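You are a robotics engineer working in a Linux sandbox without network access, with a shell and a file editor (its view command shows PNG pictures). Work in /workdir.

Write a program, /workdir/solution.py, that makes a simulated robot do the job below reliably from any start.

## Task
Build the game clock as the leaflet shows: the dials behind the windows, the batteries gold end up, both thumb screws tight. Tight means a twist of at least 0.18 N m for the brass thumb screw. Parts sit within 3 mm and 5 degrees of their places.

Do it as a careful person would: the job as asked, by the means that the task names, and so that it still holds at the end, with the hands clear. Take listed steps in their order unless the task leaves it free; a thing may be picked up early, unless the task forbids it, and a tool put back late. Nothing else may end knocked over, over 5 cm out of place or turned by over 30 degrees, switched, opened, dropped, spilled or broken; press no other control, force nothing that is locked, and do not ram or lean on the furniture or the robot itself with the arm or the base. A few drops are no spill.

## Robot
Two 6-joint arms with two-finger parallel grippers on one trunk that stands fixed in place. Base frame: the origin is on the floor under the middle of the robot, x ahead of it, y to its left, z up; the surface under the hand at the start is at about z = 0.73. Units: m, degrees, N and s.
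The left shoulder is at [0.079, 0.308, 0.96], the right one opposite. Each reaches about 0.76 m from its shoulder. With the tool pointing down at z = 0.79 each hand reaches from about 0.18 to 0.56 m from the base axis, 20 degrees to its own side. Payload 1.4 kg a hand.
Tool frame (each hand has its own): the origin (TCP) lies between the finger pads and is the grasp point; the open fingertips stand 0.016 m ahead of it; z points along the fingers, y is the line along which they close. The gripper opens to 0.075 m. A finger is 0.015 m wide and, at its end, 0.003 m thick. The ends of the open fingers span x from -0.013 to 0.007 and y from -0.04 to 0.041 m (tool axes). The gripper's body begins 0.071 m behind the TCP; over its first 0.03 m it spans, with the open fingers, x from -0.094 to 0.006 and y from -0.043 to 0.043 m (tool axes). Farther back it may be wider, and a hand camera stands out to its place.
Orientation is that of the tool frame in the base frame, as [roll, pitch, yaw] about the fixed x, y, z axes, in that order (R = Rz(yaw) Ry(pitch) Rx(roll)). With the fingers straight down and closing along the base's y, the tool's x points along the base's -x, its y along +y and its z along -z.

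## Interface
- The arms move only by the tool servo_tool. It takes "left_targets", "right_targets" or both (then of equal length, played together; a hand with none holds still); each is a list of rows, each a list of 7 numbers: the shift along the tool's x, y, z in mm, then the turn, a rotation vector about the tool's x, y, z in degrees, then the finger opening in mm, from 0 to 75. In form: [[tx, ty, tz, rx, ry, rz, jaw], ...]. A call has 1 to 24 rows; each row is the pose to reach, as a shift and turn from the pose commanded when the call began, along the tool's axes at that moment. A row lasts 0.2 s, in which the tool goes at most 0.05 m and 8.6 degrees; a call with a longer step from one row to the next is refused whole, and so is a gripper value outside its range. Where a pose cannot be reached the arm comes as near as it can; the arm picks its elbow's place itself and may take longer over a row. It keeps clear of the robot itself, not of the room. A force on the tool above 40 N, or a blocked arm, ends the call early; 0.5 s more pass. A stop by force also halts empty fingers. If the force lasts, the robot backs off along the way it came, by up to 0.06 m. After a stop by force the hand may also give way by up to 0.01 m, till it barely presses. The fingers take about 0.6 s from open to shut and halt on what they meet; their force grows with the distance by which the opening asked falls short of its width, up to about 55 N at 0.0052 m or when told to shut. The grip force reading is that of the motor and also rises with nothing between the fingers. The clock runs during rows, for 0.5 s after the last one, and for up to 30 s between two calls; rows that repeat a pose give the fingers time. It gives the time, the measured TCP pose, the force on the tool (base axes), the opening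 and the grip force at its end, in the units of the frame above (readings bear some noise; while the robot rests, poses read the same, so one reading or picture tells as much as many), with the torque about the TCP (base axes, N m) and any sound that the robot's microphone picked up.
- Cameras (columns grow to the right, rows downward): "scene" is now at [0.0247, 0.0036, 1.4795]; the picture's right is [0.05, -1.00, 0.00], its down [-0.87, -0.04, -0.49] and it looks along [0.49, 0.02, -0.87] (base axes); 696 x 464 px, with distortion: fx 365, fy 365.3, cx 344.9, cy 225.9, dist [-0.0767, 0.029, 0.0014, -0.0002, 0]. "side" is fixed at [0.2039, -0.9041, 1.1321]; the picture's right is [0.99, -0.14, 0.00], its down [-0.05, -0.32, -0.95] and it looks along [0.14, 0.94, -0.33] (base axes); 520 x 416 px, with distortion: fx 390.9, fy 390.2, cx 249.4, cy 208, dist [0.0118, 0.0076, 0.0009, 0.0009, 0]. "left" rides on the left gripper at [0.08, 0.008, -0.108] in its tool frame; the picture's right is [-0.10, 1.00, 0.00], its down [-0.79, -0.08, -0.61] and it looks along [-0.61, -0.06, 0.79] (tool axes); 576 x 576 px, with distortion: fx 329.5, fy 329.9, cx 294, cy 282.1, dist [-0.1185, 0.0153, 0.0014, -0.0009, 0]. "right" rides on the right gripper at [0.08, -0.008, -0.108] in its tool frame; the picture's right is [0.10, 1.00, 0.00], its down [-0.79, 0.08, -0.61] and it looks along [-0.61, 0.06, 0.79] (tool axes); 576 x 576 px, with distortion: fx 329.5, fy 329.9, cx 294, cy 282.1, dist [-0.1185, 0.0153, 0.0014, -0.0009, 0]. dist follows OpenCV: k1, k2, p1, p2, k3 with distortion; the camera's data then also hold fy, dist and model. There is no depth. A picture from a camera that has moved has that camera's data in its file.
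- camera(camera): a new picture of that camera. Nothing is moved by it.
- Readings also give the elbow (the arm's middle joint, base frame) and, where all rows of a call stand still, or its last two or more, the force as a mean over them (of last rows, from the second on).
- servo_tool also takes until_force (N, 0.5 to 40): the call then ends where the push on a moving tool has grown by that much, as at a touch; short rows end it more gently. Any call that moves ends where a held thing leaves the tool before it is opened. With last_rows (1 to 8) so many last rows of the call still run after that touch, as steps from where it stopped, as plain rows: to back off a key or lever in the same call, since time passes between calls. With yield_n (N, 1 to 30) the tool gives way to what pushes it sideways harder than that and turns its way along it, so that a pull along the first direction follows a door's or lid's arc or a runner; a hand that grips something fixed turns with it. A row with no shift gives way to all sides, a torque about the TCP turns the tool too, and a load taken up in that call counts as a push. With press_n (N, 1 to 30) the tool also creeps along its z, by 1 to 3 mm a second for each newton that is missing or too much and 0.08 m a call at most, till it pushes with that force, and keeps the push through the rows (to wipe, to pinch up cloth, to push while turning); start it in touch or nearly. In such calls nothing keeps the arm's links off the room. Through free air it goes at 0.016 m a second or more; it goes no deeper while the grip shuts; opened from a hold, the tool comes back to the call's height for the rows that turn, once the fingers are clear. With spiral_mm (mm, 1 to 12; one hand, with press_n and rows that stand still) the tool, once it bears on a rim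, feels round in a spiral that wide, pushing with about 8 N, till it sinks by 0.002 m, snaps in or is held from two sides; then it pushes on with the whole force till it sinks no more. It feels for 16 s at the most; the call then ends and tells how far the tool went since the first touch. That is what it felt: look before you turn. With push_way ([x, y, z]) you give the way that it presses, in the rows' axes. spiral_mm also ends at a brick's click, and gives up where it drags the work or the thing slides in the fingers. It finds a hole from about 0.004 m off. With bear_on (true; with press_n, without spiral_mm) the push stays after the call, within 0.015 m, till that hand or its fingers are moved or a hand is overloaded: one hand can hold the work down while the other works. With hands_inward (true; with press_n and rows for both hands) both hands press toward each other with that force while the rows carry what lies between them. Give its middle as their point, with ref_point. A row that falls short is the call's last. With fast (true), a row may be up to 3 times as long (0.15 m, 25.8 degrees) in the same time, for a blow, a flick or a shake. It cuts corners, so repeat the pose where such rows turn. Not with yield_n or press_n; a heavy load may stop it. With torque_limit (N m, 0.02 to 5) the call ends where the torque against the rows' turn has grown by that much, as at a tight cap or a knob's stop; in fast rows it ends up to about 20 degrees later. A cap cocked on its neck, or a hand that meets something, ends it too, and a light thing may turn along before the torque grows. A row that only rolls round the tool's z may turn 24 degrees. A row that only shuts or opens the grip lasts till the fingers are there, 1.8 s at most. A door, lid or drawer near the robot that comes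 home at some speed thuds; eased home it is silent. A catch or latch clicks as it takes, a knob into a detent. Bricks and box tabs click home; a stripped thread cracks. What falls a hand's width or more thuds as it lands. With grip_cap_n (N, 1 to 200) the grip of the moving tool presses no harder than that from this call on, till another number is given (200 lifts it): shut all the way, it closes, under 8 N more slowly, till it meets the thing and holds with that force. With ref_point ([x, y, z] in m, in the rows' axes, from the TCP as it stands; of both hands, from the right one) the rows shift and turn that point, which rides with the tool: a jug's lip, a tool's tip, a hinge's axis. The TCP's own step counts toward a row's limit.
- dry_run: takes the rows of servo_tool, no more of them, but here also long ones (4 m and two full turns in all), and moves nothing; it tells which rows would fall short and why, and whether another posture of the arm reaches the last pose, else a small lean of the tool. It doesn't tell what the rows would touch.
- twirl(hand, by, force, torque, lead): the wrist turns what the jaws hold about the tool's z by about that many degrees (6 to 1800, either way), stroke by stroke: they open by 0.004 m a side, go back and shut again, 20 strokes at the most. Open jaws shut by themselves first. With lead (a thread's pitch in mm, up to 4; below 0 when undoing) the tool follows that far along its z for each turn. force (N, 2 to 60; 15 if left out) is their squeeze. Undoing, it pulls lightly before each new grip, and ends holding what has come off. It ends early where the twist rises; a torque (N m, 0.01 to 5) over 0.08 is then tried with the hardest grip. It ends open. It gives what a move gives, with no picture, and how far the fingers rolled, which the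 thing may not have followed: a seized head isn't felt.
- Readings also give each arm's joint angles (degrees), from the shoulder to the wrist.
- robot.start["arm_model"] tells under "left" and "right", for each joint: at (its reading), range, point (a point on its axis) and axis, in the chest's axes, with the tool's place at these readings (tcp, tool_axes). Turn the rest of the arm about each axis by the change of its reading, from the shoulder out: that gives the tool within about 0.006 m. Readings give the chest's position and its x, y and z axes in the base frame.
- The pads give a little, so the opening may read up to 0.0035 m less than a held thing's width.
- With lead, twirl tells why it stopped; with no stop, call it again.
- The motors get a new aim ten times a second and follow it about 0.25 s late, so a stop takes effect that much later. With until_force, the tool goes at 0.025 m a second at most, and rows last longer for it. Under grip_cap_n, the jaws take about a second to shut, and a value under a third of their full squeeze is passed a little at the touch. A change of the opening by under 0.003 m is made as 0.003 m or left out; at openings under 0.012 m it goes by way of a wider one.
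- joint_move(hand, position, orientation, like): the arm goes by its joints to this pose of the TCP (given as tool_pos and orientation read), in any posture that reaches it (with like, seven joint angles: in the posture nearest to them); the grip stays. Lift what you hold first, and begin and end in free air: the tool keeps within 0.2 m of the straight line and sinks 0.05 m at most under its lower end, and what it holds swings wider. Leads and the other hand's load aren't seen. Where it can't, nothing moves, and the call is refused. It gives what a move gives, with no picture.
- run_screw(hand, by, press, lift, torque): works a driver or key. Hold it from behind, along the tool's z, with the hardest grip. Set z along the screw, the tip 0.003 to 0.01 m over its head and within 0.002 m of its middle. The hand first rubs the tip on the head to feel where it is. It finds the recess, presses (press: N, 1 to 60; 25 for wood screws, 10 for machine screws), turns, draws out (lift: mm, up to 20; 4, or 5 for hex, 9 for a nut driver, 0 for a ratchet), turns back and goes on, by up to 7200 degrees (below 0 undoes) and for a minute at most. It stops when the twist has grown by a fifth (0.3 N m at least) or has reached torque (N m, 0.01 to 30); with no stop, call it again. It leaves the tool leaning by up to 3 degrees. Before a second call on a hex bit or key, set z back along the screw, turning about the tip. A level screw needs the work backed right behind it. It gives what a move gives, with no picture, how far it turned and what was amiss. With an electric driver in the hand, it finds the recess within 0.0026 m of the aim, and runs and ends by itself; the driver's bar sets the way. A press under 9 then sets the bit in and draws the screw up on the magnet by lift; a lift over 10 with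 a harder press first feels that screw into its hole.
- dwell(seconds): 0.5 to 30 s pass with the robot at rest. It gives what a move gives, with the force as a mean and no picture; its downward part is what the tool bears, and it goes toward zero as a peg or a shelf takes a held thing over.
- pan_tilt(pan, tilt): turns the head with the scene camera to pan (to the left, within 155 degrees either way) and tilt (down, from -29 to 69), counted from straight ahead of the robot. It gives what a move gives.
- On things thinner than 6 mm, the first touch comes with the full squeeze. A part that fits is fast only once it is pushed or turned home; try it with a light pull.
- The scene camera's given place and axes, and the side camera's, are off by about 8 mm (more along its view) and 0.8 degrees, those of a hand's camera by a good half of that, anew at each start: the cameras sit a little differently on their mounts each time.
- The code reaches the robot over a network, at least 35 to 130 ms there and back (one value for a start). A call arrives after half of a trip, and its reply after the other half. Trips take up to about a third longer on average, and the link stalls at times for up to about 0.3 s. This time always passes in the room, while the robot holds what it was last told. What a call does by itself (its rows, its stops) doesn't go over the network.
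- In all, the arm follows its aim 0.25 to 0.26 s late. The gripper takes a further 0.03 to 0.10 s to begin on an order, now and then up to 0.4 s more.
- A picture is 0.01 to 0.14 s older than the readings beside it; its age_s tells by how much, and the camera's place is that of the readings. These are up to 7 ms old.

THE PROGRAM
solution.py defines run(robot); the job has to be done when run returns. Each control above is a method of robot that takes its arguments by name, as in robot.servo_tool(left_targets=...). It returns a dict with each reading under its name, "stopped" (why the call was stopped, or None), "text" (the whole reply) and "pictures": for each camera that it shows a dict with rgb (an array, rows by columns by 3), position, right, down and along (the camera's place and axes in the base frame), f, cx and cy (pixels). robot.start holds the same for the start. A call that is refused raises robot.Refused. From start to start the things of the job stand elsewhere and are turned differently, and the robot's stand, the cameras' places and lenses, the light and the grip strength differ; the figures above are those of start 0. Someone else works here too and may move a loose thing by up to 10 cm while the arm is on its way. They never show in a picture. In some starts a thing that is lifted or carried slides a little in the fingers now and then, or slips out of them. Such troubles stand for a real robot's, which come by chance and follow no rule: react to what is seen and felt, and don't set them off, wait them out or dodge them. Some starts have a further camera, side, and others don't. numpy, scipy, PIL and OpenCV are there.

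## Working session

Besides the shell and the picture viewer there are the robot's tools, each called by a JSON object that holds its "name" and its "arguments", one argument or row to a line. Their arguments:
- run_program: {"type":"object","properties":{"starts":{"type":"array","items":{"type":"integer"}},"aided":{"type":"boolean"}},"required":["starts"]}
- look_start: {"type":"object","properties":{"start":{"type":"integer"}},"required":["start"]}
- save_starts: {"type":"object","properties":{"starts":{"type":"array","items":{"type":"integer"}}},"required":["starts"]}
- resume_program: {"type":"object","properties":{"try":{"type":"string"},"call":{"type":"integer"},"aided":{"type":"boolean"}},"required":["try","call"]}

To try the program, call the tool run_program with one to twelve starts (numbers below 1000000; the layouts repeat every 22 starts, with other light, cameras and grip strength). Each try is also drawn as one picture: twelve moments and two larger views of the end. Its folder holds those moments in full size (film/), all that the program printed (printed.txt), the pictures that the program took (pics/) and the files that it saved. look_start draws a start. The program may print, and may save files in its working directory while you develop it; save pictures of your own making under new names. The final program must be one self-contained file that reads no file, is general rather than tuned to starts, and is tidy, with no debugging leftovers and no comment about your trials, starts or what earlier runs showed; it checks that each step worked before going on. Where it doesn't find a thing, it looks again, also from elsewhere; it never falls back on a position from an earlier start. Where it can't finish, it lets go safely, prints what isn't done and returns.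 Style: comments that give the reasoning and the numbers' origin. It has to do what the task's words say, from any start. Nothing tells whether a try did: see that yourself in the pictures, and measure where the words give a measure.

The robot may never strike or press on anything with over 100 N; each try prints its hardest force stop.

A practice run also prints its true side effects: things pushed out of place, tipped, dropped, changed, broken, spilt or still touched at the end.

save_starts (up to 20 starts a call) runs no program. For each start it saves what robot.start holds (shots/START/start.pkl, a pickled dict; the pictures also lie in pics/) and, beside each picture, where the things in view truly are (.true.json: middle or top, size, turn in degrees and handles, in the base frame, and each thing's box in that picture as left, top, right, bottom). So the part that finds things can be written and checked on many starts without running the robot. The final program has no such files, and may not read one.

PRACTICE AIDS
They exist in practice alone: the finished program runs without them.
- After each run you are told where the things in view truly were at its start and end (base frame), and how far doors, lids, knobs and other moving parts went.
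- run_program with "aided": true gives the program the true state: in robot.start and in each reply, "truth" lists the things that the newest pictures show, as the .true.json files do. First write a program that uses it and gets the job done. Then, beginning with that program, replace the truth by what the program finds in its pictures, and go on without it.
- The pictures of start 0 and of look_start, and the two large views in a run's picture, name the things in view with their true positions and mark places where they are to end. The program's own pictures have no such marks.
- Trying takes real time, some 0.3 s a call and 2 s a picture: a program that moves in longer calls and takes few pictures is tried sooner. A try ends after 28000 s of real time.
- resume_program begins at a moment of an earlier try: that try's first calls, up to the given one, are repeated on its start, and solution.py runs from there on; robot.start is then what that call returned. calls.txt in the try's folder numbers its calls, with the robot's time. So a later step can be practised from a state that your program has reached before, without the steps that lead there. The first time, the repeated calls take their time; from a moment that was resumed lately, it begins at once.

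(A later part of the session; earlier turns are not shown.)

{"name": "run_program", "arguments": {
  "starts": [19,41,63]
}}

```text
start 19: the program ran to its end; ended at 643 s after 295 calls; force stops 0; side effects: none; picture: runs/050_start19/film.png
truly, at the start (base frame, m): wooden clock case middle [0.629, -0.109, 0.782], turned 11.0 degrees; clear dial pane middle [0.805, 0.131, 0.778], turned -116.0 degrees; clock movement middle [0.639, 0.116, 0.768], turned 9.0 degrees; blue battery middle [0.509, 0.197, 0.755], turned -87.0 degrees; black clock plunger middle [0.734, 0.276, 0.75], turned -86.0 degrees; clock movement middle [0.53, 0.008, 0.768], turned -142.0 degrees; blue battery middle [0.406, -0.081, 0.755], turned 92.0 degrees; white clock plunger middle [0.507, -0.295, 0.75], turned 159.0 degrees; orange rocker bar middle [0.333, 0.002, 0.734], turned -104.0 degrees; wooden clock top middle [0.357, -0.33, 0.745], turned 44.0 degrees; brass thumb screw middle [0.444, 0.128, 0.739], turned 6.0 degrees; brass thumb screw middle [0.454, -0.042, 0.739], turned 129.0 degrees; small parts holder middle [0.233, -0.134, 0.741], turned -135.0 degrees; rocker rest middle [0.47, 0.053, 0.736], turned -135.0 degrees
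truly, at the end (base frame, m): wooden clock case middle [0.262, -0.219, 0.782], turned 45.0 degrees; clear dial pane middle [0.798, 0.131, 0.778], turned -121.0 degrees; clock movement middle [0.501, -0.142, 0.768], turned -60.0 degrees; blue battery middle [0.509, 0.197, 0.755], turned -87.0 degrees; black clock plunger middle [0.734, 0.276, 0.75], turned -86.0 degrees; clock movement middle [0.53, 0.008, 0.768], turned -142.0 degrees; blue battery middle [0.406, -0.081, 0.755], turned 92.0 degrees; white clock plunger middle [0.507, -0.295, 0.75], turned 159.0 degrees; orange rocker bar middle [0.333, 0.002, 0.734], turned -104.0 degrees; wooden clock top middle [0.357, -0.33, 0.745], turned 44.0 degrees; brass thumb screw middle [0.444, 0.128, 0.739], turned 6.0 degrees; brass thumb screw middle [0.454, -0.042, 0.739], turned 129.0 degrees; pane holder middle [0.798, 0.131, 0.74], turned -121.0 degrees; rocker rest middle [0.47, 0.053, 0.736], turned -135.0 degrees; small parts holder middle [0.658, 0.29, 0.741], turned -135.0 degrees; game clock leaflet middle [0.818, -0.223, 0.863], turned -138.0 degrees
1x there is no way to bring the pane to its place. | 1x Giving up on choosing its place.

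start 41: the program ran to its end; ended at 570 s after 250 calls; force stops 0; side effects: none; picture: runs/050_start41/film.png
truly, at the start (base frame, m): wooden clock case middle [0.629, -0.109, 0.782], turned 11.0 degrees; clear dial pane middle [0.805, 0.131, 0.778], turned -116.0 degrees; clock movement middle [0.639, 0.116, 0.768], turned 9.0 degrees; blue battery middle [0.509, 0.197, 0.755], turned -87.0 degrees; black clock plunger middle [0.734, 0.276, 0.75], turned -86.0 degrees; clock movement middle [0.53, 0.008, 0.768], turned -142.0 degrees; blue battery middle [0.406, -0.081, 0.755], turned 92.0 degrees; white clock plunger middle [0.507, -0.295, 0.75], turned 159.0 degrees; orange rocker bar middle [0.333, 0.002, 0.734], turned -104.0 degrees; wooden clock top middle [0.357, -0.33, 0.745], turned 44.0 degrees; brass thumb screw middle [0.444, 0.128, 0.739], turned 6.0 degrees; brass thumb screw middle [0.454, -0.042, 0.739], turned 129.0 degrees; small parts holder middle [0.233, -0.134, 0.741], turned -135.0 degrees; rocker rest middle [0.47, 0.053, 0.736], turned -135.0 degrees
truly, at the end (base frame, m): wooden clock case middle [0.629, -0.109, 0.782], turned 11.0 degrees; clear dial pane middle [0.801, 0.131, 0.778], turned -119.0 degrees; clock movement middle [0.322, -0.201, 0.768], turned -90.0 degrees; blue battery middle [0.509, 0.197, 0.755], turned -87.0 degrees; black clock plunger middle [0.734, 0.276, 0.75], turned -86.0 degrees; clock movement middle [0.53, 0.008, 0.768], turned -142.0 degrees; blue battery middle [0.406, -0.081, 0.755], turned 92.0 degrees; white clock plunger middle [0.507, -0.295, 0.75], turned 159.0 degrees; orange rocker bar middle [0.333, 0.002, 0.734], turned -104.0 degrees; wooden clock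 top middle [0.357, -0.33, 0.745], turned 44.0 degrees; brass thumb screw middle [0.444, 0.128, 0.739], turned 6.0 degrees; brass thumb screw middle [0.454, -0.042, 0.739], turned 129.0 degrees; pane holder middle [0.8, 0.131, 0.74], turned -119.0 degrees; rocker rest middle [0.47, 0.053, 0.736], turned -135.0 degrees; small parts holder middle [0.658, 0.29, 0.741], turned -135.0 degrees; game clock leaflet middle [0.818, -0.223, 0.863], turned -138.0 degrees
1x Giving up on choosing its place.

start 63: the program ran to its end; ended at 680 s after 294 calls; force stops 0; side effects: none; picture: runs/050_start63/film.png
truly, at the start (base frame, m): wooden clock case middle [0.629, -0.109, 0.782], turned 11.0 degrees; clear dial pane middle [0.805, 0.131, 0.778], turned -116.0 degrees; clock movement middle [0.639, 0.116, 0.768], turned 9.0 degrees; blue battery middle [0.509, 0.197, 0.755], turned -87.0 degrees; black clock plunger middle [0.734, 0.276, 0.75], turned -86.0 degrees; clock movement middle [0.53, 0.008, 0.768], turned -142.0 degrees; blue battery middle [0.406, -0.081, 0.755], turned 92.0 degrees; white clock plunger middle [0.507, -0.295, 0.75], turned 159.0 degrees; orange rocker bar middle [0.333, 0.002, 0.734], turned -104.0 degrees; wooden clock top middle [0.357, -0.33, 0.745], turned 44.0 degrees; brass thumb screw middle [0.444, 0.128, 0.739], turned 6.0 degrees; brass thumb screw middle [0.454, -0.042, 0.739], turned 129.0 degrees; small parts holder middle [0.233, -0.134, 0.741], turned -135.0 degrees; rocker rest middle [0.47, 0.053, 0.736], turned -135.0 degrees
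truly, at the end (base frame, m): wooden clock case middle [0.281, -0.199, 0.782], turned -135.0 degrees; clear dial pane middle [0.8, 0.131, 0.778], turned -120.0 degrees; clock movement middle [0.498, -0.14, 0.768], turned -31.0 degrees; blue battery middle [0.509, 0.197, 0.755], turned -87.0 degrees; black clock plunger middle [0.734, 0.276, 0.75], turned -86.0 degrees; clock movement middle [0.53, 0.008, 0.768], turned -142.0 degrees; blue battery middle [0.406, -0.081, 0.755], turned 92.0 degrees; white clock plunger middle [0.507, -0.295, 0.75], turned 159.0 degrees; orange rocker bar middle [0.333, 0.002, 0.734], turned -104.0 degrees; wooden clock top middle [0.357, -0.33, 0.745], turned 44.0 degrees; brass thumb screw middle [0.444, 0.128, 0.739], turned 6.0 degrees; brass thumb screw middle [0.454, -0.042, 0.739], turned 129.0 degrees; pane holder middle [0.8, 0.131, 0.74], turned -120.0 degrees; rocker rest middle [0.47, 0.053, 0.736], turned -135.0 degrees; small parts holder middle [0.658, 0.29, 0.741], turned -135.0 degrees; game clock leaflet middle [0.818, -0.223, 0.863], turned -138.0 degrees
3x there is no way to bring the pane to its place. | 1x the pane's holder is not where it should be. | 1x Giving up on choosing its place.
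```

```bash
cd /workdir; cat runs/050_start19/log.txt | cut -c1-200 | head -120
```

```text
   rocker rest 4 [470.  54. 736.] yaw 45 tilt 0
   movement 4 [530.   9. 768.] yaw -141 tilt 0
   battery 4 [509. 198. 755.] yaw 3 tilt 0
   screw 4 [444. 129. 738.] yaw -123 tilt 66
   screw 4 [454. -41. 738.] yaw 44 tilt 68
   top 4 [ 357. -329.  745.] yaw 43 tilt 0
   holder 4 [ 233. -134.  741.] yaw 45 tilt 0
   holder 4 [658. 291. 741.] yaw -135 tilt 0
   movement 4 [640. 117. 768.] yaw 9 tilt 0
   rocker 4 [333.   2. 734.] yaw -104 tilt 0
   battery 4 [406. -81. 755.] yaw 7 tilt 0
   white plunger 4 [ 507. -295.  749.] yaw 19 tilt 0
   case 4 [ 630. -109.  783.] yaw 11 tilt 0
   pane holder 4 [807. 132. 740.] yaw 64 tilt 0
   pane 1 [807. 132. 778.] yaw 64 tilt 0
   black plunger 3 [732. 278. 749.] yaw 25 tilt 0
== finding the case | call 69 look 18 t 147 cpu 27
facing 9.2
== choosing its place | call 69 look 18 t 147 cpu 27
site (array([ 0.26, -0.22]), 45, []) [1026.9 1026.9 1070.7]
== moving the case | call 69 look 18 t 147 cpu 42
case right cost 8.0 None tilt 40/40 skew 0 t 147.1
  look 0 True False [0.0, -0.1, -0.0, 0.1, -0.0, 0.0]
  look 1 True False [0.0, -0.1, -0.0, 0.1, -0.0, 0.0]
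  look 2 True False [0.0, -0.1, -0.1, 0.1, 0.0, 0.0]
  miss [1.4, 0.2, 1.1, 0.2, 0.3, 0.1]
  width 5.8 of 6.0, 52 N
  hold True False case True [-0.3, -0.9, -0.5, -0.5, 0.1, 0.0]
  hold True False case True [-0.1, -0.1, -0.1, -0.0, 0.0, 0.0]
  down [0.1, -3.2, 0.0, 0.7, 0.1, -0.7]
  put True [-1.5, -4.8, -0.0, -0.5, 0.1, 0.1]
== moving the case | call 92 look 24 t 206 cpu 48
case right cost 0.0 0 tilt 10/10 skew 0 t 205.8
  look 0 True False [-0.2, -0.2, 0.0, -0.1, 0.1, 0.0]
  look 1 True False [0.0, -0.0, 0.0, -0.1, 0.1, -0.0]
  look 2 True False [0.1, 0.0, 0.0, -0.1, 0.1, -0.0]
  miss [1.2, 0.3, 1.8, -0.0, 0.2, -0.1]
  miss [-0.9, 0.6, -0.6, -0.1, -0.2, -0.1]
  width 11.8 of 12.0, 52 N
  hold True False case True [0.2, -0.1, -0.0, 0.1, -0.1, -0.1]
  hold True False case True [-0.0, 0.1, 0.0, 0.0, 0.0, -0.0]
  down [-1.6, 2.1, 1.3, -0.6, -0.4, 0.2]
  put True [2.4, -0.4, -0.1, -0.1, 0.1, 0.2]
== the pane (part 1) | call 117 look 30 t 245 cpu 51
Trouble: there is no way to bring the pane to its place.
  anchor [-0.2, 2.9, 0.8, -0.3, 0.1, -0.2]
== choosing its place | call 128 look 33 t 266 cpu 53
haul left [[745.  72. 758.]
 [632. 111. 758.]] tilt 60 ['movement']
movement left cost 4.8 None tilt 40/40 skew 0 t 123.9
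  look 0 True True [-0.0, 0.1, 0.1, -0.0, 0.0, -0.1]
  look 1 True False [-0.1, 0.2, 0.1, -0.1, 0.0, -0.1]
  look 2 True False [-0.1, 0.2, 0.1, -0.1, 0.0, -0.2]
  miss [0.9, 0.9, -0.4, -0.0, 0.3, -0.0]
  width 9.0 of 9.8, 52 N
  hold True False case False [0.8, 0.5, -0.1, 0.3, -0.2, 0.2]
  hold True False case False [0.2, -0.0, -0.0, -0.0, -0.1, -0.0]
  down [-0.5, 0.5, 0.7, -0.1, -0.3, -0.1]
  put True [1.3, 0.5, -0.0, 0.1, 0.0, -0.4]
== choosing its place | call 153 look 39 t 313 cpu 59
haul left [[745.  72. 758.]
 [632. 111. 758.]] tilt 60 []
  over True [-0.0, -0.2, -0.0, -0.0, -0.0, -0.0]
  over True [0.0, -0.3, -0.0, -0.0, -0.0, 0.0]
  at [-0.1, 1.6, 2.0, -1.3, 0.1, 0.3]
  at [1.9, -18.9, 2.0, 1.3, 0.3, -0.3]
  hauled False [0.2, -0.2, -0.0, 0.0, 0.0, 0.0]
== choosing its place | call 169 look 43 t 350 cpu 64
haul left [[744.  72. 758.]
 [630. 111. 758.]] tilt 60 []
  over True [-0.2, -0.2, -0.0, -0.0, -0.0, -0.1]
  over True [-0.3, -0.3, -0.0, -0.0, -0.0, -0.1]
  at [0.9, 2.0, 2.1, -1.6, -0.3, 0.4]
  at [2.0, -19.1, 1.5, 1.4, 0.0, -0.2]
  hauled False [-0.1, -0.2, -0.0, 0.0, 0.0, 0.0]
== choosing its place | call 183 look 47 t 383 cpu 69
haul left [[743.  73. 758.]
 [629. 111. 758.]] tilt 60 []
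  over True [-0.2, -0.6, -0.0, -0.0, -0.0, 0.0]
  over True [-0.3, -0.6, -0.0, -0.0, -0.0, 0.0]
  at [0.7, 1.7, 1.1, -1.0, -0.0, 0.2]
  at [1.7, -19.0, 1.8, 1.2, 0.0, -0.6]
  hauled False [0.1, -0.6, -0.0, 0.0, 0.0, 0.0]
== choosing its place | call 197 look 51 t 416 cpu 74
haul left [[741.  73. 758.]
 [627. 112. 758.]] tilt 60 []
  over True [-0.2, -0.7, -0.0, -0.0, -0.0, -0.1]
  over True [-0.3, -0.9, -0.0, -0.0, -0.0, -0.1]
  at [1.8, 2.4, 1.6, -1.4, 0.1, 0.3]
  at [2.1, -18.9, 1.6, 1.2, 0.1, -0.5]
  hauled False [0.3, -0.8, -0.0, 0.0, 0.0, 0.0]
== choosing its place | call 211 look 55 t 448 cpu 79
haul left [[740.  74. 758.]
 [627. 112. 758.]] tilt 60 []
  over True [-0.2, -0.1, -0.0, -0.0, -0.0, -0.1]
  over True [-0.3, -0.3, -0.0, -0.0, -0.0, -0.1]
  at [1.1, 1.7, 1.6, -1.5, -0.1, 0.1]
  at [1.6, -19.1, 1.7, 1.4, -0.1, -0.6]
  hauled False [-0.1, -0.3, -0.0, 0.0, 0.0, 0.0]
== choosing its place | call 225 look 59 t 480 cpu 84
haul left [[739.  74. 758.]
 [625. 113. 758.]] tilt 60 []
  over True [-0.1, -0.5, -0.0, -0.0, -0.0, -0.1]
  over True [-0.3, -0.6, -0.0, -0.0, -0.0, -0.1]
  at [1.0, 2.3, 1.3, -1.2, -0.0, 0.2]
  at [2.2, -19.3, 1.0, 1.4, 0.1, -0.5]
  hauled False [0.1, -0.5, -0.0, 0.0, 0.0, 0.0]
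== choosing its place | call 239 look 63 t 512 cpu 88
haul left [[737.  75. 758.]
 [623. 114. 758.]] tilt 60 []
  over True [-0.4, -0.3, -0.0, -0.0, 0.0, -0.0]
  over True [-0.4, -0.3, -0.0, -0.0, 0.0, -0.0]
  at [-0.2, 1.4, 0.6, -0.8, -0.2, 0.1]
  at [1.6, -19.1, 1.3, 1.6, 0.3, -0.7]
  hauled False [-0.1, -0.4, -0.0, 0.0, 0.0, 0.0]
== choosing its place | call 253 look 67 t 544 cpu 93
haul left [[736.  75. 758.]
 [622. 114. 758.]] tilt 60 []
  over True [-0.2, -0.2, -0.0, -0.0, -0.0, -0.0]
  over True [-0.3, -0.4, -0.0, -0.0, -0.0, -0.0]
```

View /workdir/runs/050_start19/film.png

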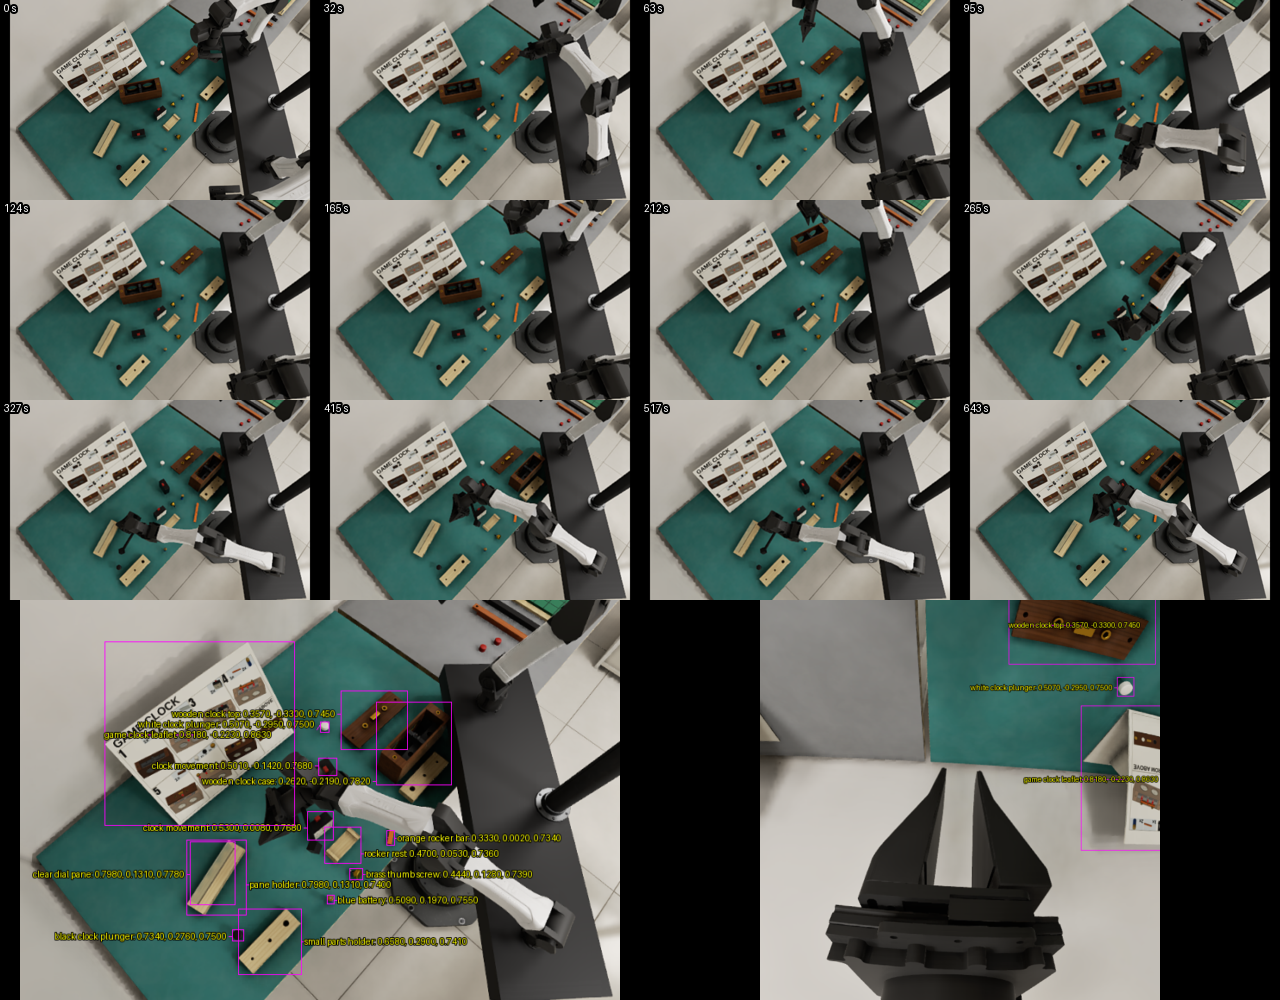

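```bash
cd /workdir; cat src/10_geometry.py src/45_arm.py src/60_motion.py
```

```text
# ------------------------------------------------------------------------------- geometry
# A pose is a 4 x 4 matrix; a small motion is (shift, rotation vector). Most take stacks.

def turn(vector):
    vector = np.asarray(vector, float)
    return Rotation.from_rotvec(vector.reshape(-1, 3)).as_matrix().reshape(vector.shape + (3,))


def about(axis, angle):
    return turn(np.multiply.outer(angle, axis))


def pose(R=np.eye(3), p=(0, 0, 0)):
    T = np.zeros(np.broadcast_shapes(np.shape(R)[:-2], np.shape(p)[:-1]) + (4, 4))
    T[..., :3, :3], T[..., :3, 3], T[..., 3, 3] = R, p, 1
    return T


def shifted(T, shift):
    return pose(T[..., :3, :3], T[..., :3, 3] + shift)


def inv(T):
    R = np.swapaxes(T[..., :3, :3], -1, -2)
    return pose(R, -(R @ T[..., :3, 3:])[..., 0])


def apply(T, points):
    """Points (n, 3) under one pose or under each of a stack; one point (3,) likewise."""
    points = np.asarray(points, float)
    if points.ndim == 1:
        return T[..., :3, :3] @ points + T[..., :3, 3]
    return points @ np.swapaxes(T[..., :3, :3], -1, -2) + T[..., None, :3, 3]


def nudge(motion):
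    return pose(turn(motion[..., 3:]), motion[..., :3])


def gap(A, B):
    """The motion in A's axes that leads from A to B."""
    D = inv(A) @ B
    return np.concatenate([D[..., :3, 3], Rotation.from_matrix(D[..., :3, :3]).as_rotvec()], -1)


def adjoint(T):
    """Carries a small motion from the axes of T into those of its parent."""
    R = T[:3, :3]
    return np.block([[R, np.cross(T[:3, 3], R.T).T], [np.zeros((3, 3)), R]])


def norm(v):
    return np.sqrt(np.sum(np.square(v), -1))


def unit(v):
    return v / (norm(v)[..., None] + 1e-12)


def angle_between(a, b):
    return np.arctan2(norm(np.cross(a, b)), np.sum(np.multiply(a, b), -1))


def swing(a, b):
    """The least rotation that takes direction a to direction b."""
    return about(unit(np.cross(a, b)), angle_between(a, b))


def spread(shift, rotation):
    """Covariance of a small motion from standard deviations in mm and degrees."""
    return np.diag(np.r_[np.broadcast_to(shift, 3) * MM, np.broadcast_to(rotation, 3) * DEG] ** 2)


def grid(*axes):
    return np.stack(np.meshgrid(*axes, indexing="ij"), -1).reshape(-1, len(axes))
# ------------------------------------------------------------------------ model of an arm

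# A finger in the tool frame (mm), measured with the other hand's camera. At each z: the x of
# its slanted far edge and its thickness; the edge near the camera runs straight along z.
FINGER = np.array([(16, -6, 2.5), (0, -19, 4.5), (-12, -30, 7), (-35, -53, 14.5), (-46, -72, 19),
                   (-52, -94, 22), (-59, -94, 25)]) * MM
FINGER_NEAR = 6.5 * MM


def finger(z):
    return (np.interp(-z, -FINGER[:, 0], FINGER[:, k]) for k in (1, 2))


class Arm:
    """Where an arm truly is, from its readings and from the errors found so far.

    The errors come in six groups of six. For each joint: a fixed offset, sag in proportion
    to the hand's lever, play that falls to the side of the last motion, and a drift that
    takes up the rest and is forgotten as the arm moves on. Then the small displacements of
    the arm's base and of the camera on its mount.
    """
    # The pitch and the lean of the wrist give the most: 2 to 3 degrees for 0.3 m of lever.
    USUAL = np.array([[0] * 6, (0, 0.35, -0.05, 1.9, 2.7, 0), (-0.15, -0.04, 0, -0.01, -0.03, -0.04)]
                     + [[0] * 6] * 3) * DEG
    DOUBT = np.r_[np.array([0.6, 0.5, 0.6, 2.8, 2, 2.2, 0.01, 0.15, 0.15, 0.6, 0.7, 1,
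                            0.03, 0.03, 0.03, 0.04, 0.04, 0.04, 0.12, 0.12, 0.12, 0.2, 0.2, 0.2]) * DEG,
                  np.sqrt(np.diag(spread(1.5, 0.2))), np.sqrt(np.diag(spread((4, 4, 6.5), 0.4)))]

    def __init__(self, name, slot, start):
        self.name, self.slots = name, slice(slot, slot + 36)
        points = np.add(start["arm_model"][name]["point"], start["chest position"])
        self.base = pose(p=np.round((*points[0, :2], points[1, 2]), 3))
        self.errors, self.side, self.q = self.prior()[0], np.zeros(6), None
        self.read(start)
        picture = start["pictures"][name]
        axes = Rotation.from_matrix(np.c_[picture["right"], picture["down"], picture["along"]])
        self.mount = inv(chain(self.base, self.q)[-1]) @ pose(axes.as_matrix(), picture["position"])
        self.lens, self.gauged = Lens(picture), []

    def prior(self):
        """The errors' mean and covariance at the start.

        The fingertips are read to some mm though the wrist is off by degrees. So the readings
        must count from a base that is set to make up for offsets and sag as well as it can,
        over the middle of the arm's range; its displacement follows from them.
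        """
        tips = pose(FLANGE[:3, :3], self.base[:3, 3] + grid((0.3, 0.44), (-0.1, 0.1), (-0.17, -0.07)))
        q = solve(self.base, tips)
        J, at_tips = jacobian(chain(self.base, q)), np.array([adjoint(inv(tip))[:3] for tip in tips])
        misses = at_tips @ np.concatenate([J, J * self.lever(q)[:, None]], 2)
        mix = np.eye(36)
        mix[24:30, :12] = -np.linalg.lstsq(np.vstack(at_tips) @ adjoint(self.base), np.vstack(misses), rcond=None)[0]
        return (mix @ self.USUAL.ravel()).reshape(6, 6), mix * self.DOUBT ** 2 @ mix.T

    def read(self, reply):
        """Takes the motors' angles from the tool's pose, which is given more finely than they."""
        R = Rotation.from_euler("xyz", reply[self.name + "_orientation"], degrees=True).as_matrix()
        q = solve(self.base, pose(R, reply[self.name + "_tool_pos"]))
        if np.isnan(q).any():
            mirror = -1 if self.name == "left" else 1
            q = (np.delete(reply[self.name + "_joint angles"], 2) - (0, 0, 90, 90, 90, 0)) * DEG
            q *= (mirror, 1, 1, 1, -mirror, -mirror)
        self.q, self.width = q, max(reply[self.name + "_width"], 0)

    def lever(self, q):
        frames = chain(self.base, q)
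        return levers(frames, apply(frames[-1], (-0.04, 0, -0.1)), -Z / 0.3)

    def bend(self, q, side):
        offset, sag, play, drift = self.errors[:4]
        return offset + sag * self.lever(q) + play * side + drift

    def frames(self, q=None, side=0):
        """The true frames at these motor angles, or as the arm stands."""
        if q is None:
            q, side = self.q, self.side
        return chain(self.base @ nudge(self.errors[4]), q + self.bend(q, side))

    def tool(self, q=None, side=0):
        return self.frames(q, side)[-1]

    def angles(self, tool, side=0):
        """The motor angles that bring the tool to these true poses."""
        q = solve(self.base @ nudge(self.errors[4]), tool)
        known = np.nan_to_num(q)
        return q - self.bend(known - self.errors[0], side)

    def eye(self):
        return self.mount @ nudge(self.errors[5])

    def camera(self):
        return self.tool() @ self.eye()

    def sway(self, camera=False):
        """The motion of the tool or the camera, in base axes, for each of the errors."""
        J = jacobian(self.frames())
        return np.hstack([J, J * self.lever(self.q), J * self.side, J, adjoint(self.base),
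                          adjoint(self.camera()) * camera])

    def mask(self, width, margin):
        """The pixels that the hand covers; below the fingers' roots nothing is of use."""
        mask = np.zeros(self.lens.size[::-1], np.uint8)
        for side in (-1, 1):
            rings = [[(x, side * (width / 2 + y), z) for x in (far, FINGER_NEAR) for y in (0, thick)]
                     for z, far, thick in FINGER]
            rings = self.lens.project(apply(inv(self.eye()), np.array(rings))).round().astype(np.int32)
            for pair in zip(rings, rings[1:]):
                hull = cv2.convexHull(np.vstack(pair))
                cv2.fillConvexPoly(mask, hull, 1)
                cv2.polylines(mask, [hull], True, 1, 2 * margin + 1)
        root = self.lens.project(apply(inv(self.eye()), (FINGER_NEAR, 0, FINGER[-1, 0])))
        mask[int(root[1]) - 15:] = mask[:3] = mask[:, :3] = mask[:, -3:] = 1
        return mask > 0

    def finger_marks(self, T):
        """The outline of the fingertips, as marks for View.align; T is the tool in the camera."""
        z = np.linspace(14, -10, 13) * MM
        far, thick = finger(z)
        points, across = [], []
        for side in (-1, 1):
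            outer = np.c_[0 * z + FINGER_NEAR, side * (self.width / 2 + thick), z]
            inner = np.c_[far, 0 * z + side * self.width / 2, z]
            tip = np.array([FINGER_NEAR, side * (self.width / 2 + FINGER[0, 2] / 2), FINGER[0, 0]])
            lines = [(outer, side * Y), (tip + np.outer(np.linspace(-0.4, 0.4, 5), Y * MM), Z)]
            for line, outward in lines + [(inner, -side * Y)] * (self.width > 0.03):
                way = unit(np.cross(line - inv(T)[:3, 3], np.gradient(line, axis=0)))
                points.append(line)
                across.append(way * np.sign(way @ outward)[:, None])
        points = np.vstack(points)
        step = PAINT_MIX[COLOURS.index("table")] - PAINT_MIX[COLOURS.index("dark")]
        return points, np.vstack(across), step + 0 * points, np.zeros(len(points), bool)
# ----------------------------------------------------------------------------- collisions

def shut_hand():
    """The hand as spheres (x, y, z, radius) in the tool frame, the fingers as points; and the
    side to which each moves when the hand opens."""
    points = []
    for z in np.array([16, 12, 8, 4, 0, -6, -12, -20, -28, -35, -46, -52, -62]) * MM:
        far, thick = finger(z)
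        count = int((FINGER_NEAR - far) / (5 * MM if z > -0.015 else 10 * MM)) + 2
        points.append(grid(np.linspace(far, FINGER_NEAR, count), (-thick, -1e-6, 1e-6, thick), [z], [0]))
    # Body, motor, and the camera on its stalk; each a few mm larger than it is.
    body = grid(np.linspace(-82, -5, 5), np.linspace(-36, 36, 5), [-85], [17])
    rest = [(-44, 0, -110, 37), (-44, 0, -140, 37), (-44, 0, -166, 42), (-85, 0, -100, 17),
            (90, 0, -120, 19), (55, 0, -125, 18), (20, 0, -120, 20)]
    spheres = np.vstack(points + [body * MM, np.array(rest) * MM])
    return spheres[:, :3], spheres[:, 3], np.outer(np.sign(spheres[:, 1]) * (spheres[:, 3] == 0), Y)


HAND, HAND_RADII, HAND_SIDES = shut_hand()


def hand_points(width):
    return HAND + np.multiply.outer(np.divide(width, 2), HAND_SIDES)


def arm_spheres(frames):
    """The motor that stands out from the wrist, then upper arm and forearm, as spheres:
    centres (..., n, 3) and radii."""
    joints = [F[..., :3, 3] for F in frames]
    share = np.linspace(0, 1, 6)[:, None]
    links = [joints[j][..., None, :] * (1 - share) + joints[j + 1][..., None, :] * share for j in (1, 2)]
    centres = np.concatenate([apply(frames[4], [(0.072, 0, 0)])] + links, -2)
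    return centres, np.r_[0.042, np.tile(np.linspace(0.048, 0.056, 6), 2)]


def nearest(points, radii, scene, cap):
    """For each row of spheres (n, m, 3): its least distance from (shape, pose) pairs, up to cap."""
    least = np.full(len(points), cap)
    for shape, T in scene:
        rows, cols = np.nonzero(norm(points - apply(T, shape.middle)) < shape.radius + radii + cap)
        local = apply(inv(T), points[rows, cols])
        near = (np.abs(local - shape.middle) - (shape.high - shape.middle)).max(-1) < radii[cols] + cap
        np.minimum.at(least, rows[near], shape.distance(local[near]) - radii[cols[near]])
    return least


# The slab that the arms stand on and their feet, as far out as dry_run finds the robot's body.
STAND = Shape([box("dark", (-300, 158), (-520, 520), (700, 905))]
              + both(lambda s: [rod("dark", 105, (905, 1000), (60, s * 300))]))


class Hand:
    """Moves one arm, and knows what is in its way."""
    # Friction holds each joint back by about this much; both ways are learnt as it moves.
    BAND = np.array([0.25, 0.8, 0.55, 0.5, 0.45, 0.35]) * DEG
    STIFFNESS = np.array([80, 80, 80, 30, 10, 10.0])  # N m / rad, from the sag under the case

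    def __init__(self, robot, world, arm):
        self.robot, self.world, self.arm = robot, world, arm
        self.other = next(a for a in world.arms if a is not arm)
        self.lag = np.array([-self.BAND, self.BAND])
        self.jaw, self.load, self.home = arm.width, 0.0, arm.q.copy()
        self.span = 0.0  # the opening that was read when it gripped what it holds
        self.balks = 0  # how often that has failed to go into its seat since
        self.reply = robot.start
        self.sync()

    def held(self):
        return next(iter(self.world.children(self.arm)), None)

    def lost_hold(self):
        """The fingers have closed further, to under half: what they held is gone."""
        return self.held() is not None and self.arm.width < self.span / 2

    # -- what is in the way

    def spheres(self, arm, q, width, carried=None):
        frames = arm.frames(q)
        load = apply(carried[1], carried[0].body) if carried else np.zeros((0, 3))
        centres, radii = arm_spheres(frames)
        points = apply(frames[-1], hand_points(width)), apply(frames[-1], load), centres
        return np.concatenate(points, -2), np.r_[HAND_RADII, np.zeros(len(load)), radii]

    def clearance(self, q, width=None, carried=None, scene=None, cap=0.03, alone=False):
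        """The least distance from the surroundings, up to cap, at each of the postures q.

        carried: (shape, pose in the tool) of what the hand holds. scene: (shape, pose) pairs.
        alone: as if the other arm were parked.
        """
        world = self.world
        if scene is None:
            scene = world.obstacles()
        reached, q = room(q) > 0, np.nan_to_num(q)
        points, radii = self.spheres(self.arm, q, self.jaw if width is None else width, carried)
        height = points[..., 2] - TABLE - radii
        aside = np.maximum(world.ground.at(world.ground.free, points) - radii, height - 0.3)
        walls = world.ground.at(world.ground.room, points) - radii
        # The fingertips may come as near to the table, or to a wall, as a part there needs them to.
        tips = (radii == 0) & (np.arange(len(radii)) < len(HAND))
        least = np.minimum(np.min([height + 3 * MM * (radii == 0), aside, walls + 10 * MM * tips], (0, 2)),
                           nearest(points, radii, scene, cap))
        least = np.minimum(least, nearest(points[:, :-12], radii[:-12], [(STAND, np.eye(4))], cap))
        if carried:
            # A load stays above the table, in case it slips out.
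            middle = apply(self.arm.tool(q) @ carried[1], carried[0].middle)
            least = np.minimum(least, np.maximum(world.ground.at(world.ground.inside, middle) / 2, 7 * MM))
        if not alone:
            theirs, sizes = self.spheres(self.other, self.other.q, self.other.width)
            # Every fifth point will do, with 15 mm to spare.
            a, b = (np.flatnonzero((r > 0) | (np.arange(len(r)) % 5 == 0)) for r in (radii, sizes))
            apart = norm(points[:, a, None] - theirs[b]) - radii[a, None] - sizes[b] - 0.015
            least = np.minimum(least, apart.min((1, 2)))
        return np.where(reached, least, -1)

    def burden(self):
        thing = self.held()
        return thing and (thing.shape, thing.local)

    # -- moving

    def take(self, reply):
        """Takes in the readings of a reply."""
        for arm in self.world.arms:
            before = arm.q
            arm.read(reply)
            self.world.moved(arm, norm(arm.q - before))
        self.reply = reply
        self.world.tick(reply["time_s"])
        self.log("read", reply)  # DEV

    def command(self, q):
        """Commands a posture near by outright. Tells whether the robot took that.

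        Rows count from the last command, which is never told; and the robot cuts a command
        short without a word where the arm is nearly stretched.
        """
        name, T = self.arm.name, chain(self.arm.base, q)[-1]
        angles = Rotation.from_matrix(T[:3, :3]).as_euler("xyz", degrees=True)
        try:
            self.take(self.robot.joint_move(hand=name, position=T[:3, 3].tolist(), orientation=angles.tolist(),
                                            like=list(self.reply[name + "_joint angles"])))
        except self.robot.Refused:
            say("  refused", __import__("sys").exc_info()[1])  # DEV
            return False
        self.aim = q
        return True

    def sync(self):
        """Commands the posture that is read or, close to the robot's body, one nearer to home."""
        self.push = np.zeros(6)
        if not any(self.command(self.arm.q + share * (self.home - self.arm.q)) for share in (0, 0.05, 0.15, 0.4)):
            raise Trouble(f"the {self.arm.name} arm is stuck")

    def send(self, aims, **options):
        """Commands these joint angles in turn, a row each, as poses of the tool."""
        rows = [self.aim]
        for aim in aims:
            step = gap(*chain(self.arm.base, np.array([rows[-1], aim]))[-1])
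            count = int(max(norm(step[:3]) / 0.04, norm(step[3:]) / (7.5 * DEG))) + 1
            rows += list(np.linspace(rows[-1], aim, count + 1)[1:])
        for first in range(0, len(rows) - 1, 24):
            part = np.array(rows[first:first + 25])
            poses = chain(self.arm.base, part)[-1]
            targets = np.c_[gap(poses[0], poses[1:]) / np.repeat((MM, DEG), 3),
                            np.full(len(part) - 1, min(self.jaw / MM, 75))]
            self.aim = part[-1]
            try:
                self.take(self.robot.servo_tool(**{self.arm.name + "_targets": targets.tolist()}, **options))
                reason = self.reply["stopped"] or "out of reach" * ("out of reach" in self.reply["text"])
            except self.robot.Refused as refusal:
                reason = str(refusal)
            if reason:
                self.sync()
                raise Stopped(f"the {self.arm.name} arm was stopped: {reason}")

    def follow(self, path, free=True, **options):
        """Takes the motors along a path, aiming ahead by friction's lag and the load's sag.

        Returns how far the joints ended short. In free air the lags are corrected by that.
        """
        path, pushes, last = np.array(path), [], self.arm.q
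        if room(path).min() < -DEG:
            raise Trouble(f"a move is out of the {self.arm.name} arm's reach")
        for q in path:
            self.push = np.clip(self.push + (q - last) / (0.1 * DEG), -1, 1)
            pushes.append(self.push)
            last = q
        frames = chain(self.arm.base, path)
        sag = levers(frames, frames[-1][:, :3, 3], -Z * self.load) / self.STIFFNESS
        lags = self.lag.mean(0) + np.array(pushes) * np.diff(self.lag, axis=0) / 2
        # The shoulder's friction grows with its load: by half of the usual for each 0.25 m.
        lags[:, 1] *= 0.3 + 0.6 * self.arm.lever(path)[:, 1]
        aims = path - sag + lags
        self.send(list(aims) + [aims[-1]], **options)
        short = path[-1] - self.arm.q
        self.arm.side = np.where(np.abs(self.push) > 0.99, self.push, self.arm.side)
        if free:
            self.learn(short)
        self.log("follow", path[-1], self.aim, self.push, self.arm.q, self.load, free)  # DEV
        return short

    def learn(self, short, gain=0.35):
        self.lag += gain * np.clip(short, -DEG, DEG) * (np.outer((-1, 1), self.push) > 0.99)

    def grip(self, width):
        """Opens or shuts the fingers; the arm keeps its aim."""
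        if abs(width - self.jaw) > 0.5 * MM:
            self.jaw = width
            self.send([self.aim] * 2)

    def straight(self, start, end, step=4 * MM):
        """Motor angles along a straight line of the tool, between two true poses."""
        way = gap(start, end)
        count = int(max(norm(way[:3]) / step, norm(way[3:]) / (step * 5))) + 1
        return self.arm.angles(start @ nudge(np.outer(np.arange(1, count + 1) / count, way)), self.arm.side)

    def glide(self, end, step=6 * MM, free=True):
        """Moves the tool straight to a true pose."""
        return self.follow(self.straight(self.arm.tool(), end, step), free)

    def raised(self, q, lift, slants=(0, 0.5, 1), spare=8 * DEG):
        """A posture with the hand about so much higher: straight up if that leaves the joints
        enough to spare, else by leaning the upper arm back, which is always possible."""
        T = self.arm.tool(q)
        inward = unit((self.arm.base[:3, 3] - T[:3, 3]) * (1, 1, 0))
        for slant in slants:
            higher = self.arm.angles(shifted(T, lift * (Z + slant * inward)))
            if room(higher) > np.clip(room(q) - DEG, 2 * DEG, spare):
                return higher
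        return q - np.eye(6)[1] * lift / norm((T[:3, 3] - self.arm.base[:3, 3])[:2])

    def route(self, start, goal, carried):
        """Corner postures of a free way between two postures, or None.

        If it can, the way keeps 25 mm clear, except near its ends, where it may begin as tight
        as the ends themselves; and it passes above the tallest part (0.11 m), since someone
        may have moved one.
        """
        ends = self.clearance(np.array([start, goal]), carried=carried)
        tips = self.arm.tool(np.array([start, goal]))[:, :3, 3]
        known = {}

        def clear(a, b, floor, margin):
            q = np.linspace(a, b, int(np.abs(b - a).max() / (2.5 * DEG)) + 3)
            away = self.arm.tool(q)[:, None, :3, 3] - tips
            if ((away[..., 2] < 0.8 * norm(away[..., :2]) - 0.02).all(1) & (away[:, 0, 2] + tips[0, 2] < floor)).any():
                return False
            if (key := a.tobytes() + b.tobytes()) not in known:
                known[key] = self.clearance(q, carried=carried)
            need = np.minimum((np.minimum(ends, 0.4 * margin) + 8 * margin * norm(away)).min(1), margin)
            return (known[key] > need - 2 * MM).all()

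        # The way bows outward round the shoulder, so the last choice draws the hand in as well.
        ups, downs = ([q] + [self.raised(q, lift) for lift in (0.04, 0.09, 0.14, 0.2)] + [self.raised(q, 0.14, [1])]
                      for q in (start, goal))
        for rule in ((TABLE + 0.13, 0.025), (TABLE + 0.13, 0.012), (0, 0.012), (0, 0.006)):
            for i, j in sorted(np.ndindex(6, 6), key=lambda ij: sum(ij) + 0.1 * max(ij)):
                corners = [start, ups[i], downs[j], goal]
                if all(clear(*corners[k:k + 2], *rule) for k in (1, 0, 2)):
                    return corners[1 + (i == 0):3] + [goal] * (j > 0)
        # In a tight corner, some posture off the straight way may still lead round.
        vias = (ups[1] + downs[1]) / 2 + self.world.rng.normal(0, 20 * DEG, (150, 6))
        for via in vias[self.clearance(vias, carried=carried) > 0.025][:25]:
            corners = [start, ups[1], via, downs[1], goal]
            if all(clear(*corners[k:k + 2], *rule) for k in (0, 3, 2, 1)):
                return corners[1:]
        return None

    def travel(self, goal):
        """Goes to a posture by a free way, easing into each corner."""
        if room(goal) < 0:
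            raise Trouble(f"a place is out of the {self.arm.name} arm's reach")
        corners = self.route(self.arm.q, goal, self.burden())
        if corners is None:
            raise Trouble(f"the {self.arm.name} arm finds no free way")
        path = [self.arm.q]
        for corner in corners:
            poses = self.arm.tool(np.linspace(path[-1], corner, 9))
            steps = gap(poses[:-1], poses[1:])
            pace = 0.6 if self.load > 3 else 1
            count = int(max(norm(steps[:, :3]).sum() / 0.03, norm(steps[:, 3:]).sum() / (6 * DEG)) / pace) + 3
            ease = np.interp(np.arange(1, count + 1), np.arange(count + 1), np.r_[0, np.cumsum(
                np.minimum(np.minimum(np.arange(1, count + 1), np.arange(count, 0, -1)), 3))])
            path += list(path[-1] + np.outer(ease / ease[-1], corner - path[-1]))
        self.follow(path[1:], free=False)
        before = self.arm.tool()  # DEV
        if not self.command(self.aim):
            self.sync()
        if norm(gap(before, self.arm.tool())[:3]) > 2 * MM: say("  anchor", gap(before, self.arm.tool()))  # DEV
        if np.abs(goal - self.arm.q).max() > 4 * DEG:
            self.sync()
            raise Trouble(f"the {self.arm.name} arm did not get where it was sent")

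    def rise(self, lift):
        """Backs off upward, as the hand came."""
        higher = self.raised(self.arm.q, lift, spare=2 * DEG)
        self.follow(np.linspace(self.arm.q, higher, int(lift / 0.01) + 2)[1:], free=False)

    def park(self):
        """Takes the arm out of the way: drawn in, high, and as far to its side as there is room.
        With a load it stays out over the table."""
        rests = np.array([(np.sign(self.arm.base[1, 3]) * aside, *bends, 0, 0) for aside in (45, 30, 15, 0)
                          for bends in [(0, 10, -25), (15, -5, -25)] * bool(self.held()) or [(-15, 5, -10)]]) * DEG
        rest = rests[np.argmax(np.minimum(self.clearance(rests, carried=self.burden(), alone=True), 0.028))]
        if np.abs(self.arm.q - rest).max() > 5 * DEG:
            self.travel(rest)

    def look(self):
        picture = self.robot.camera(camera=self.arm.name)["pictures"][self.arm.name]
        self.log("look", picture)  # DEV
        return self.world.digest(self.arm, picture)

    def log(self, *a):  # DEV
        pass  # DEV
```

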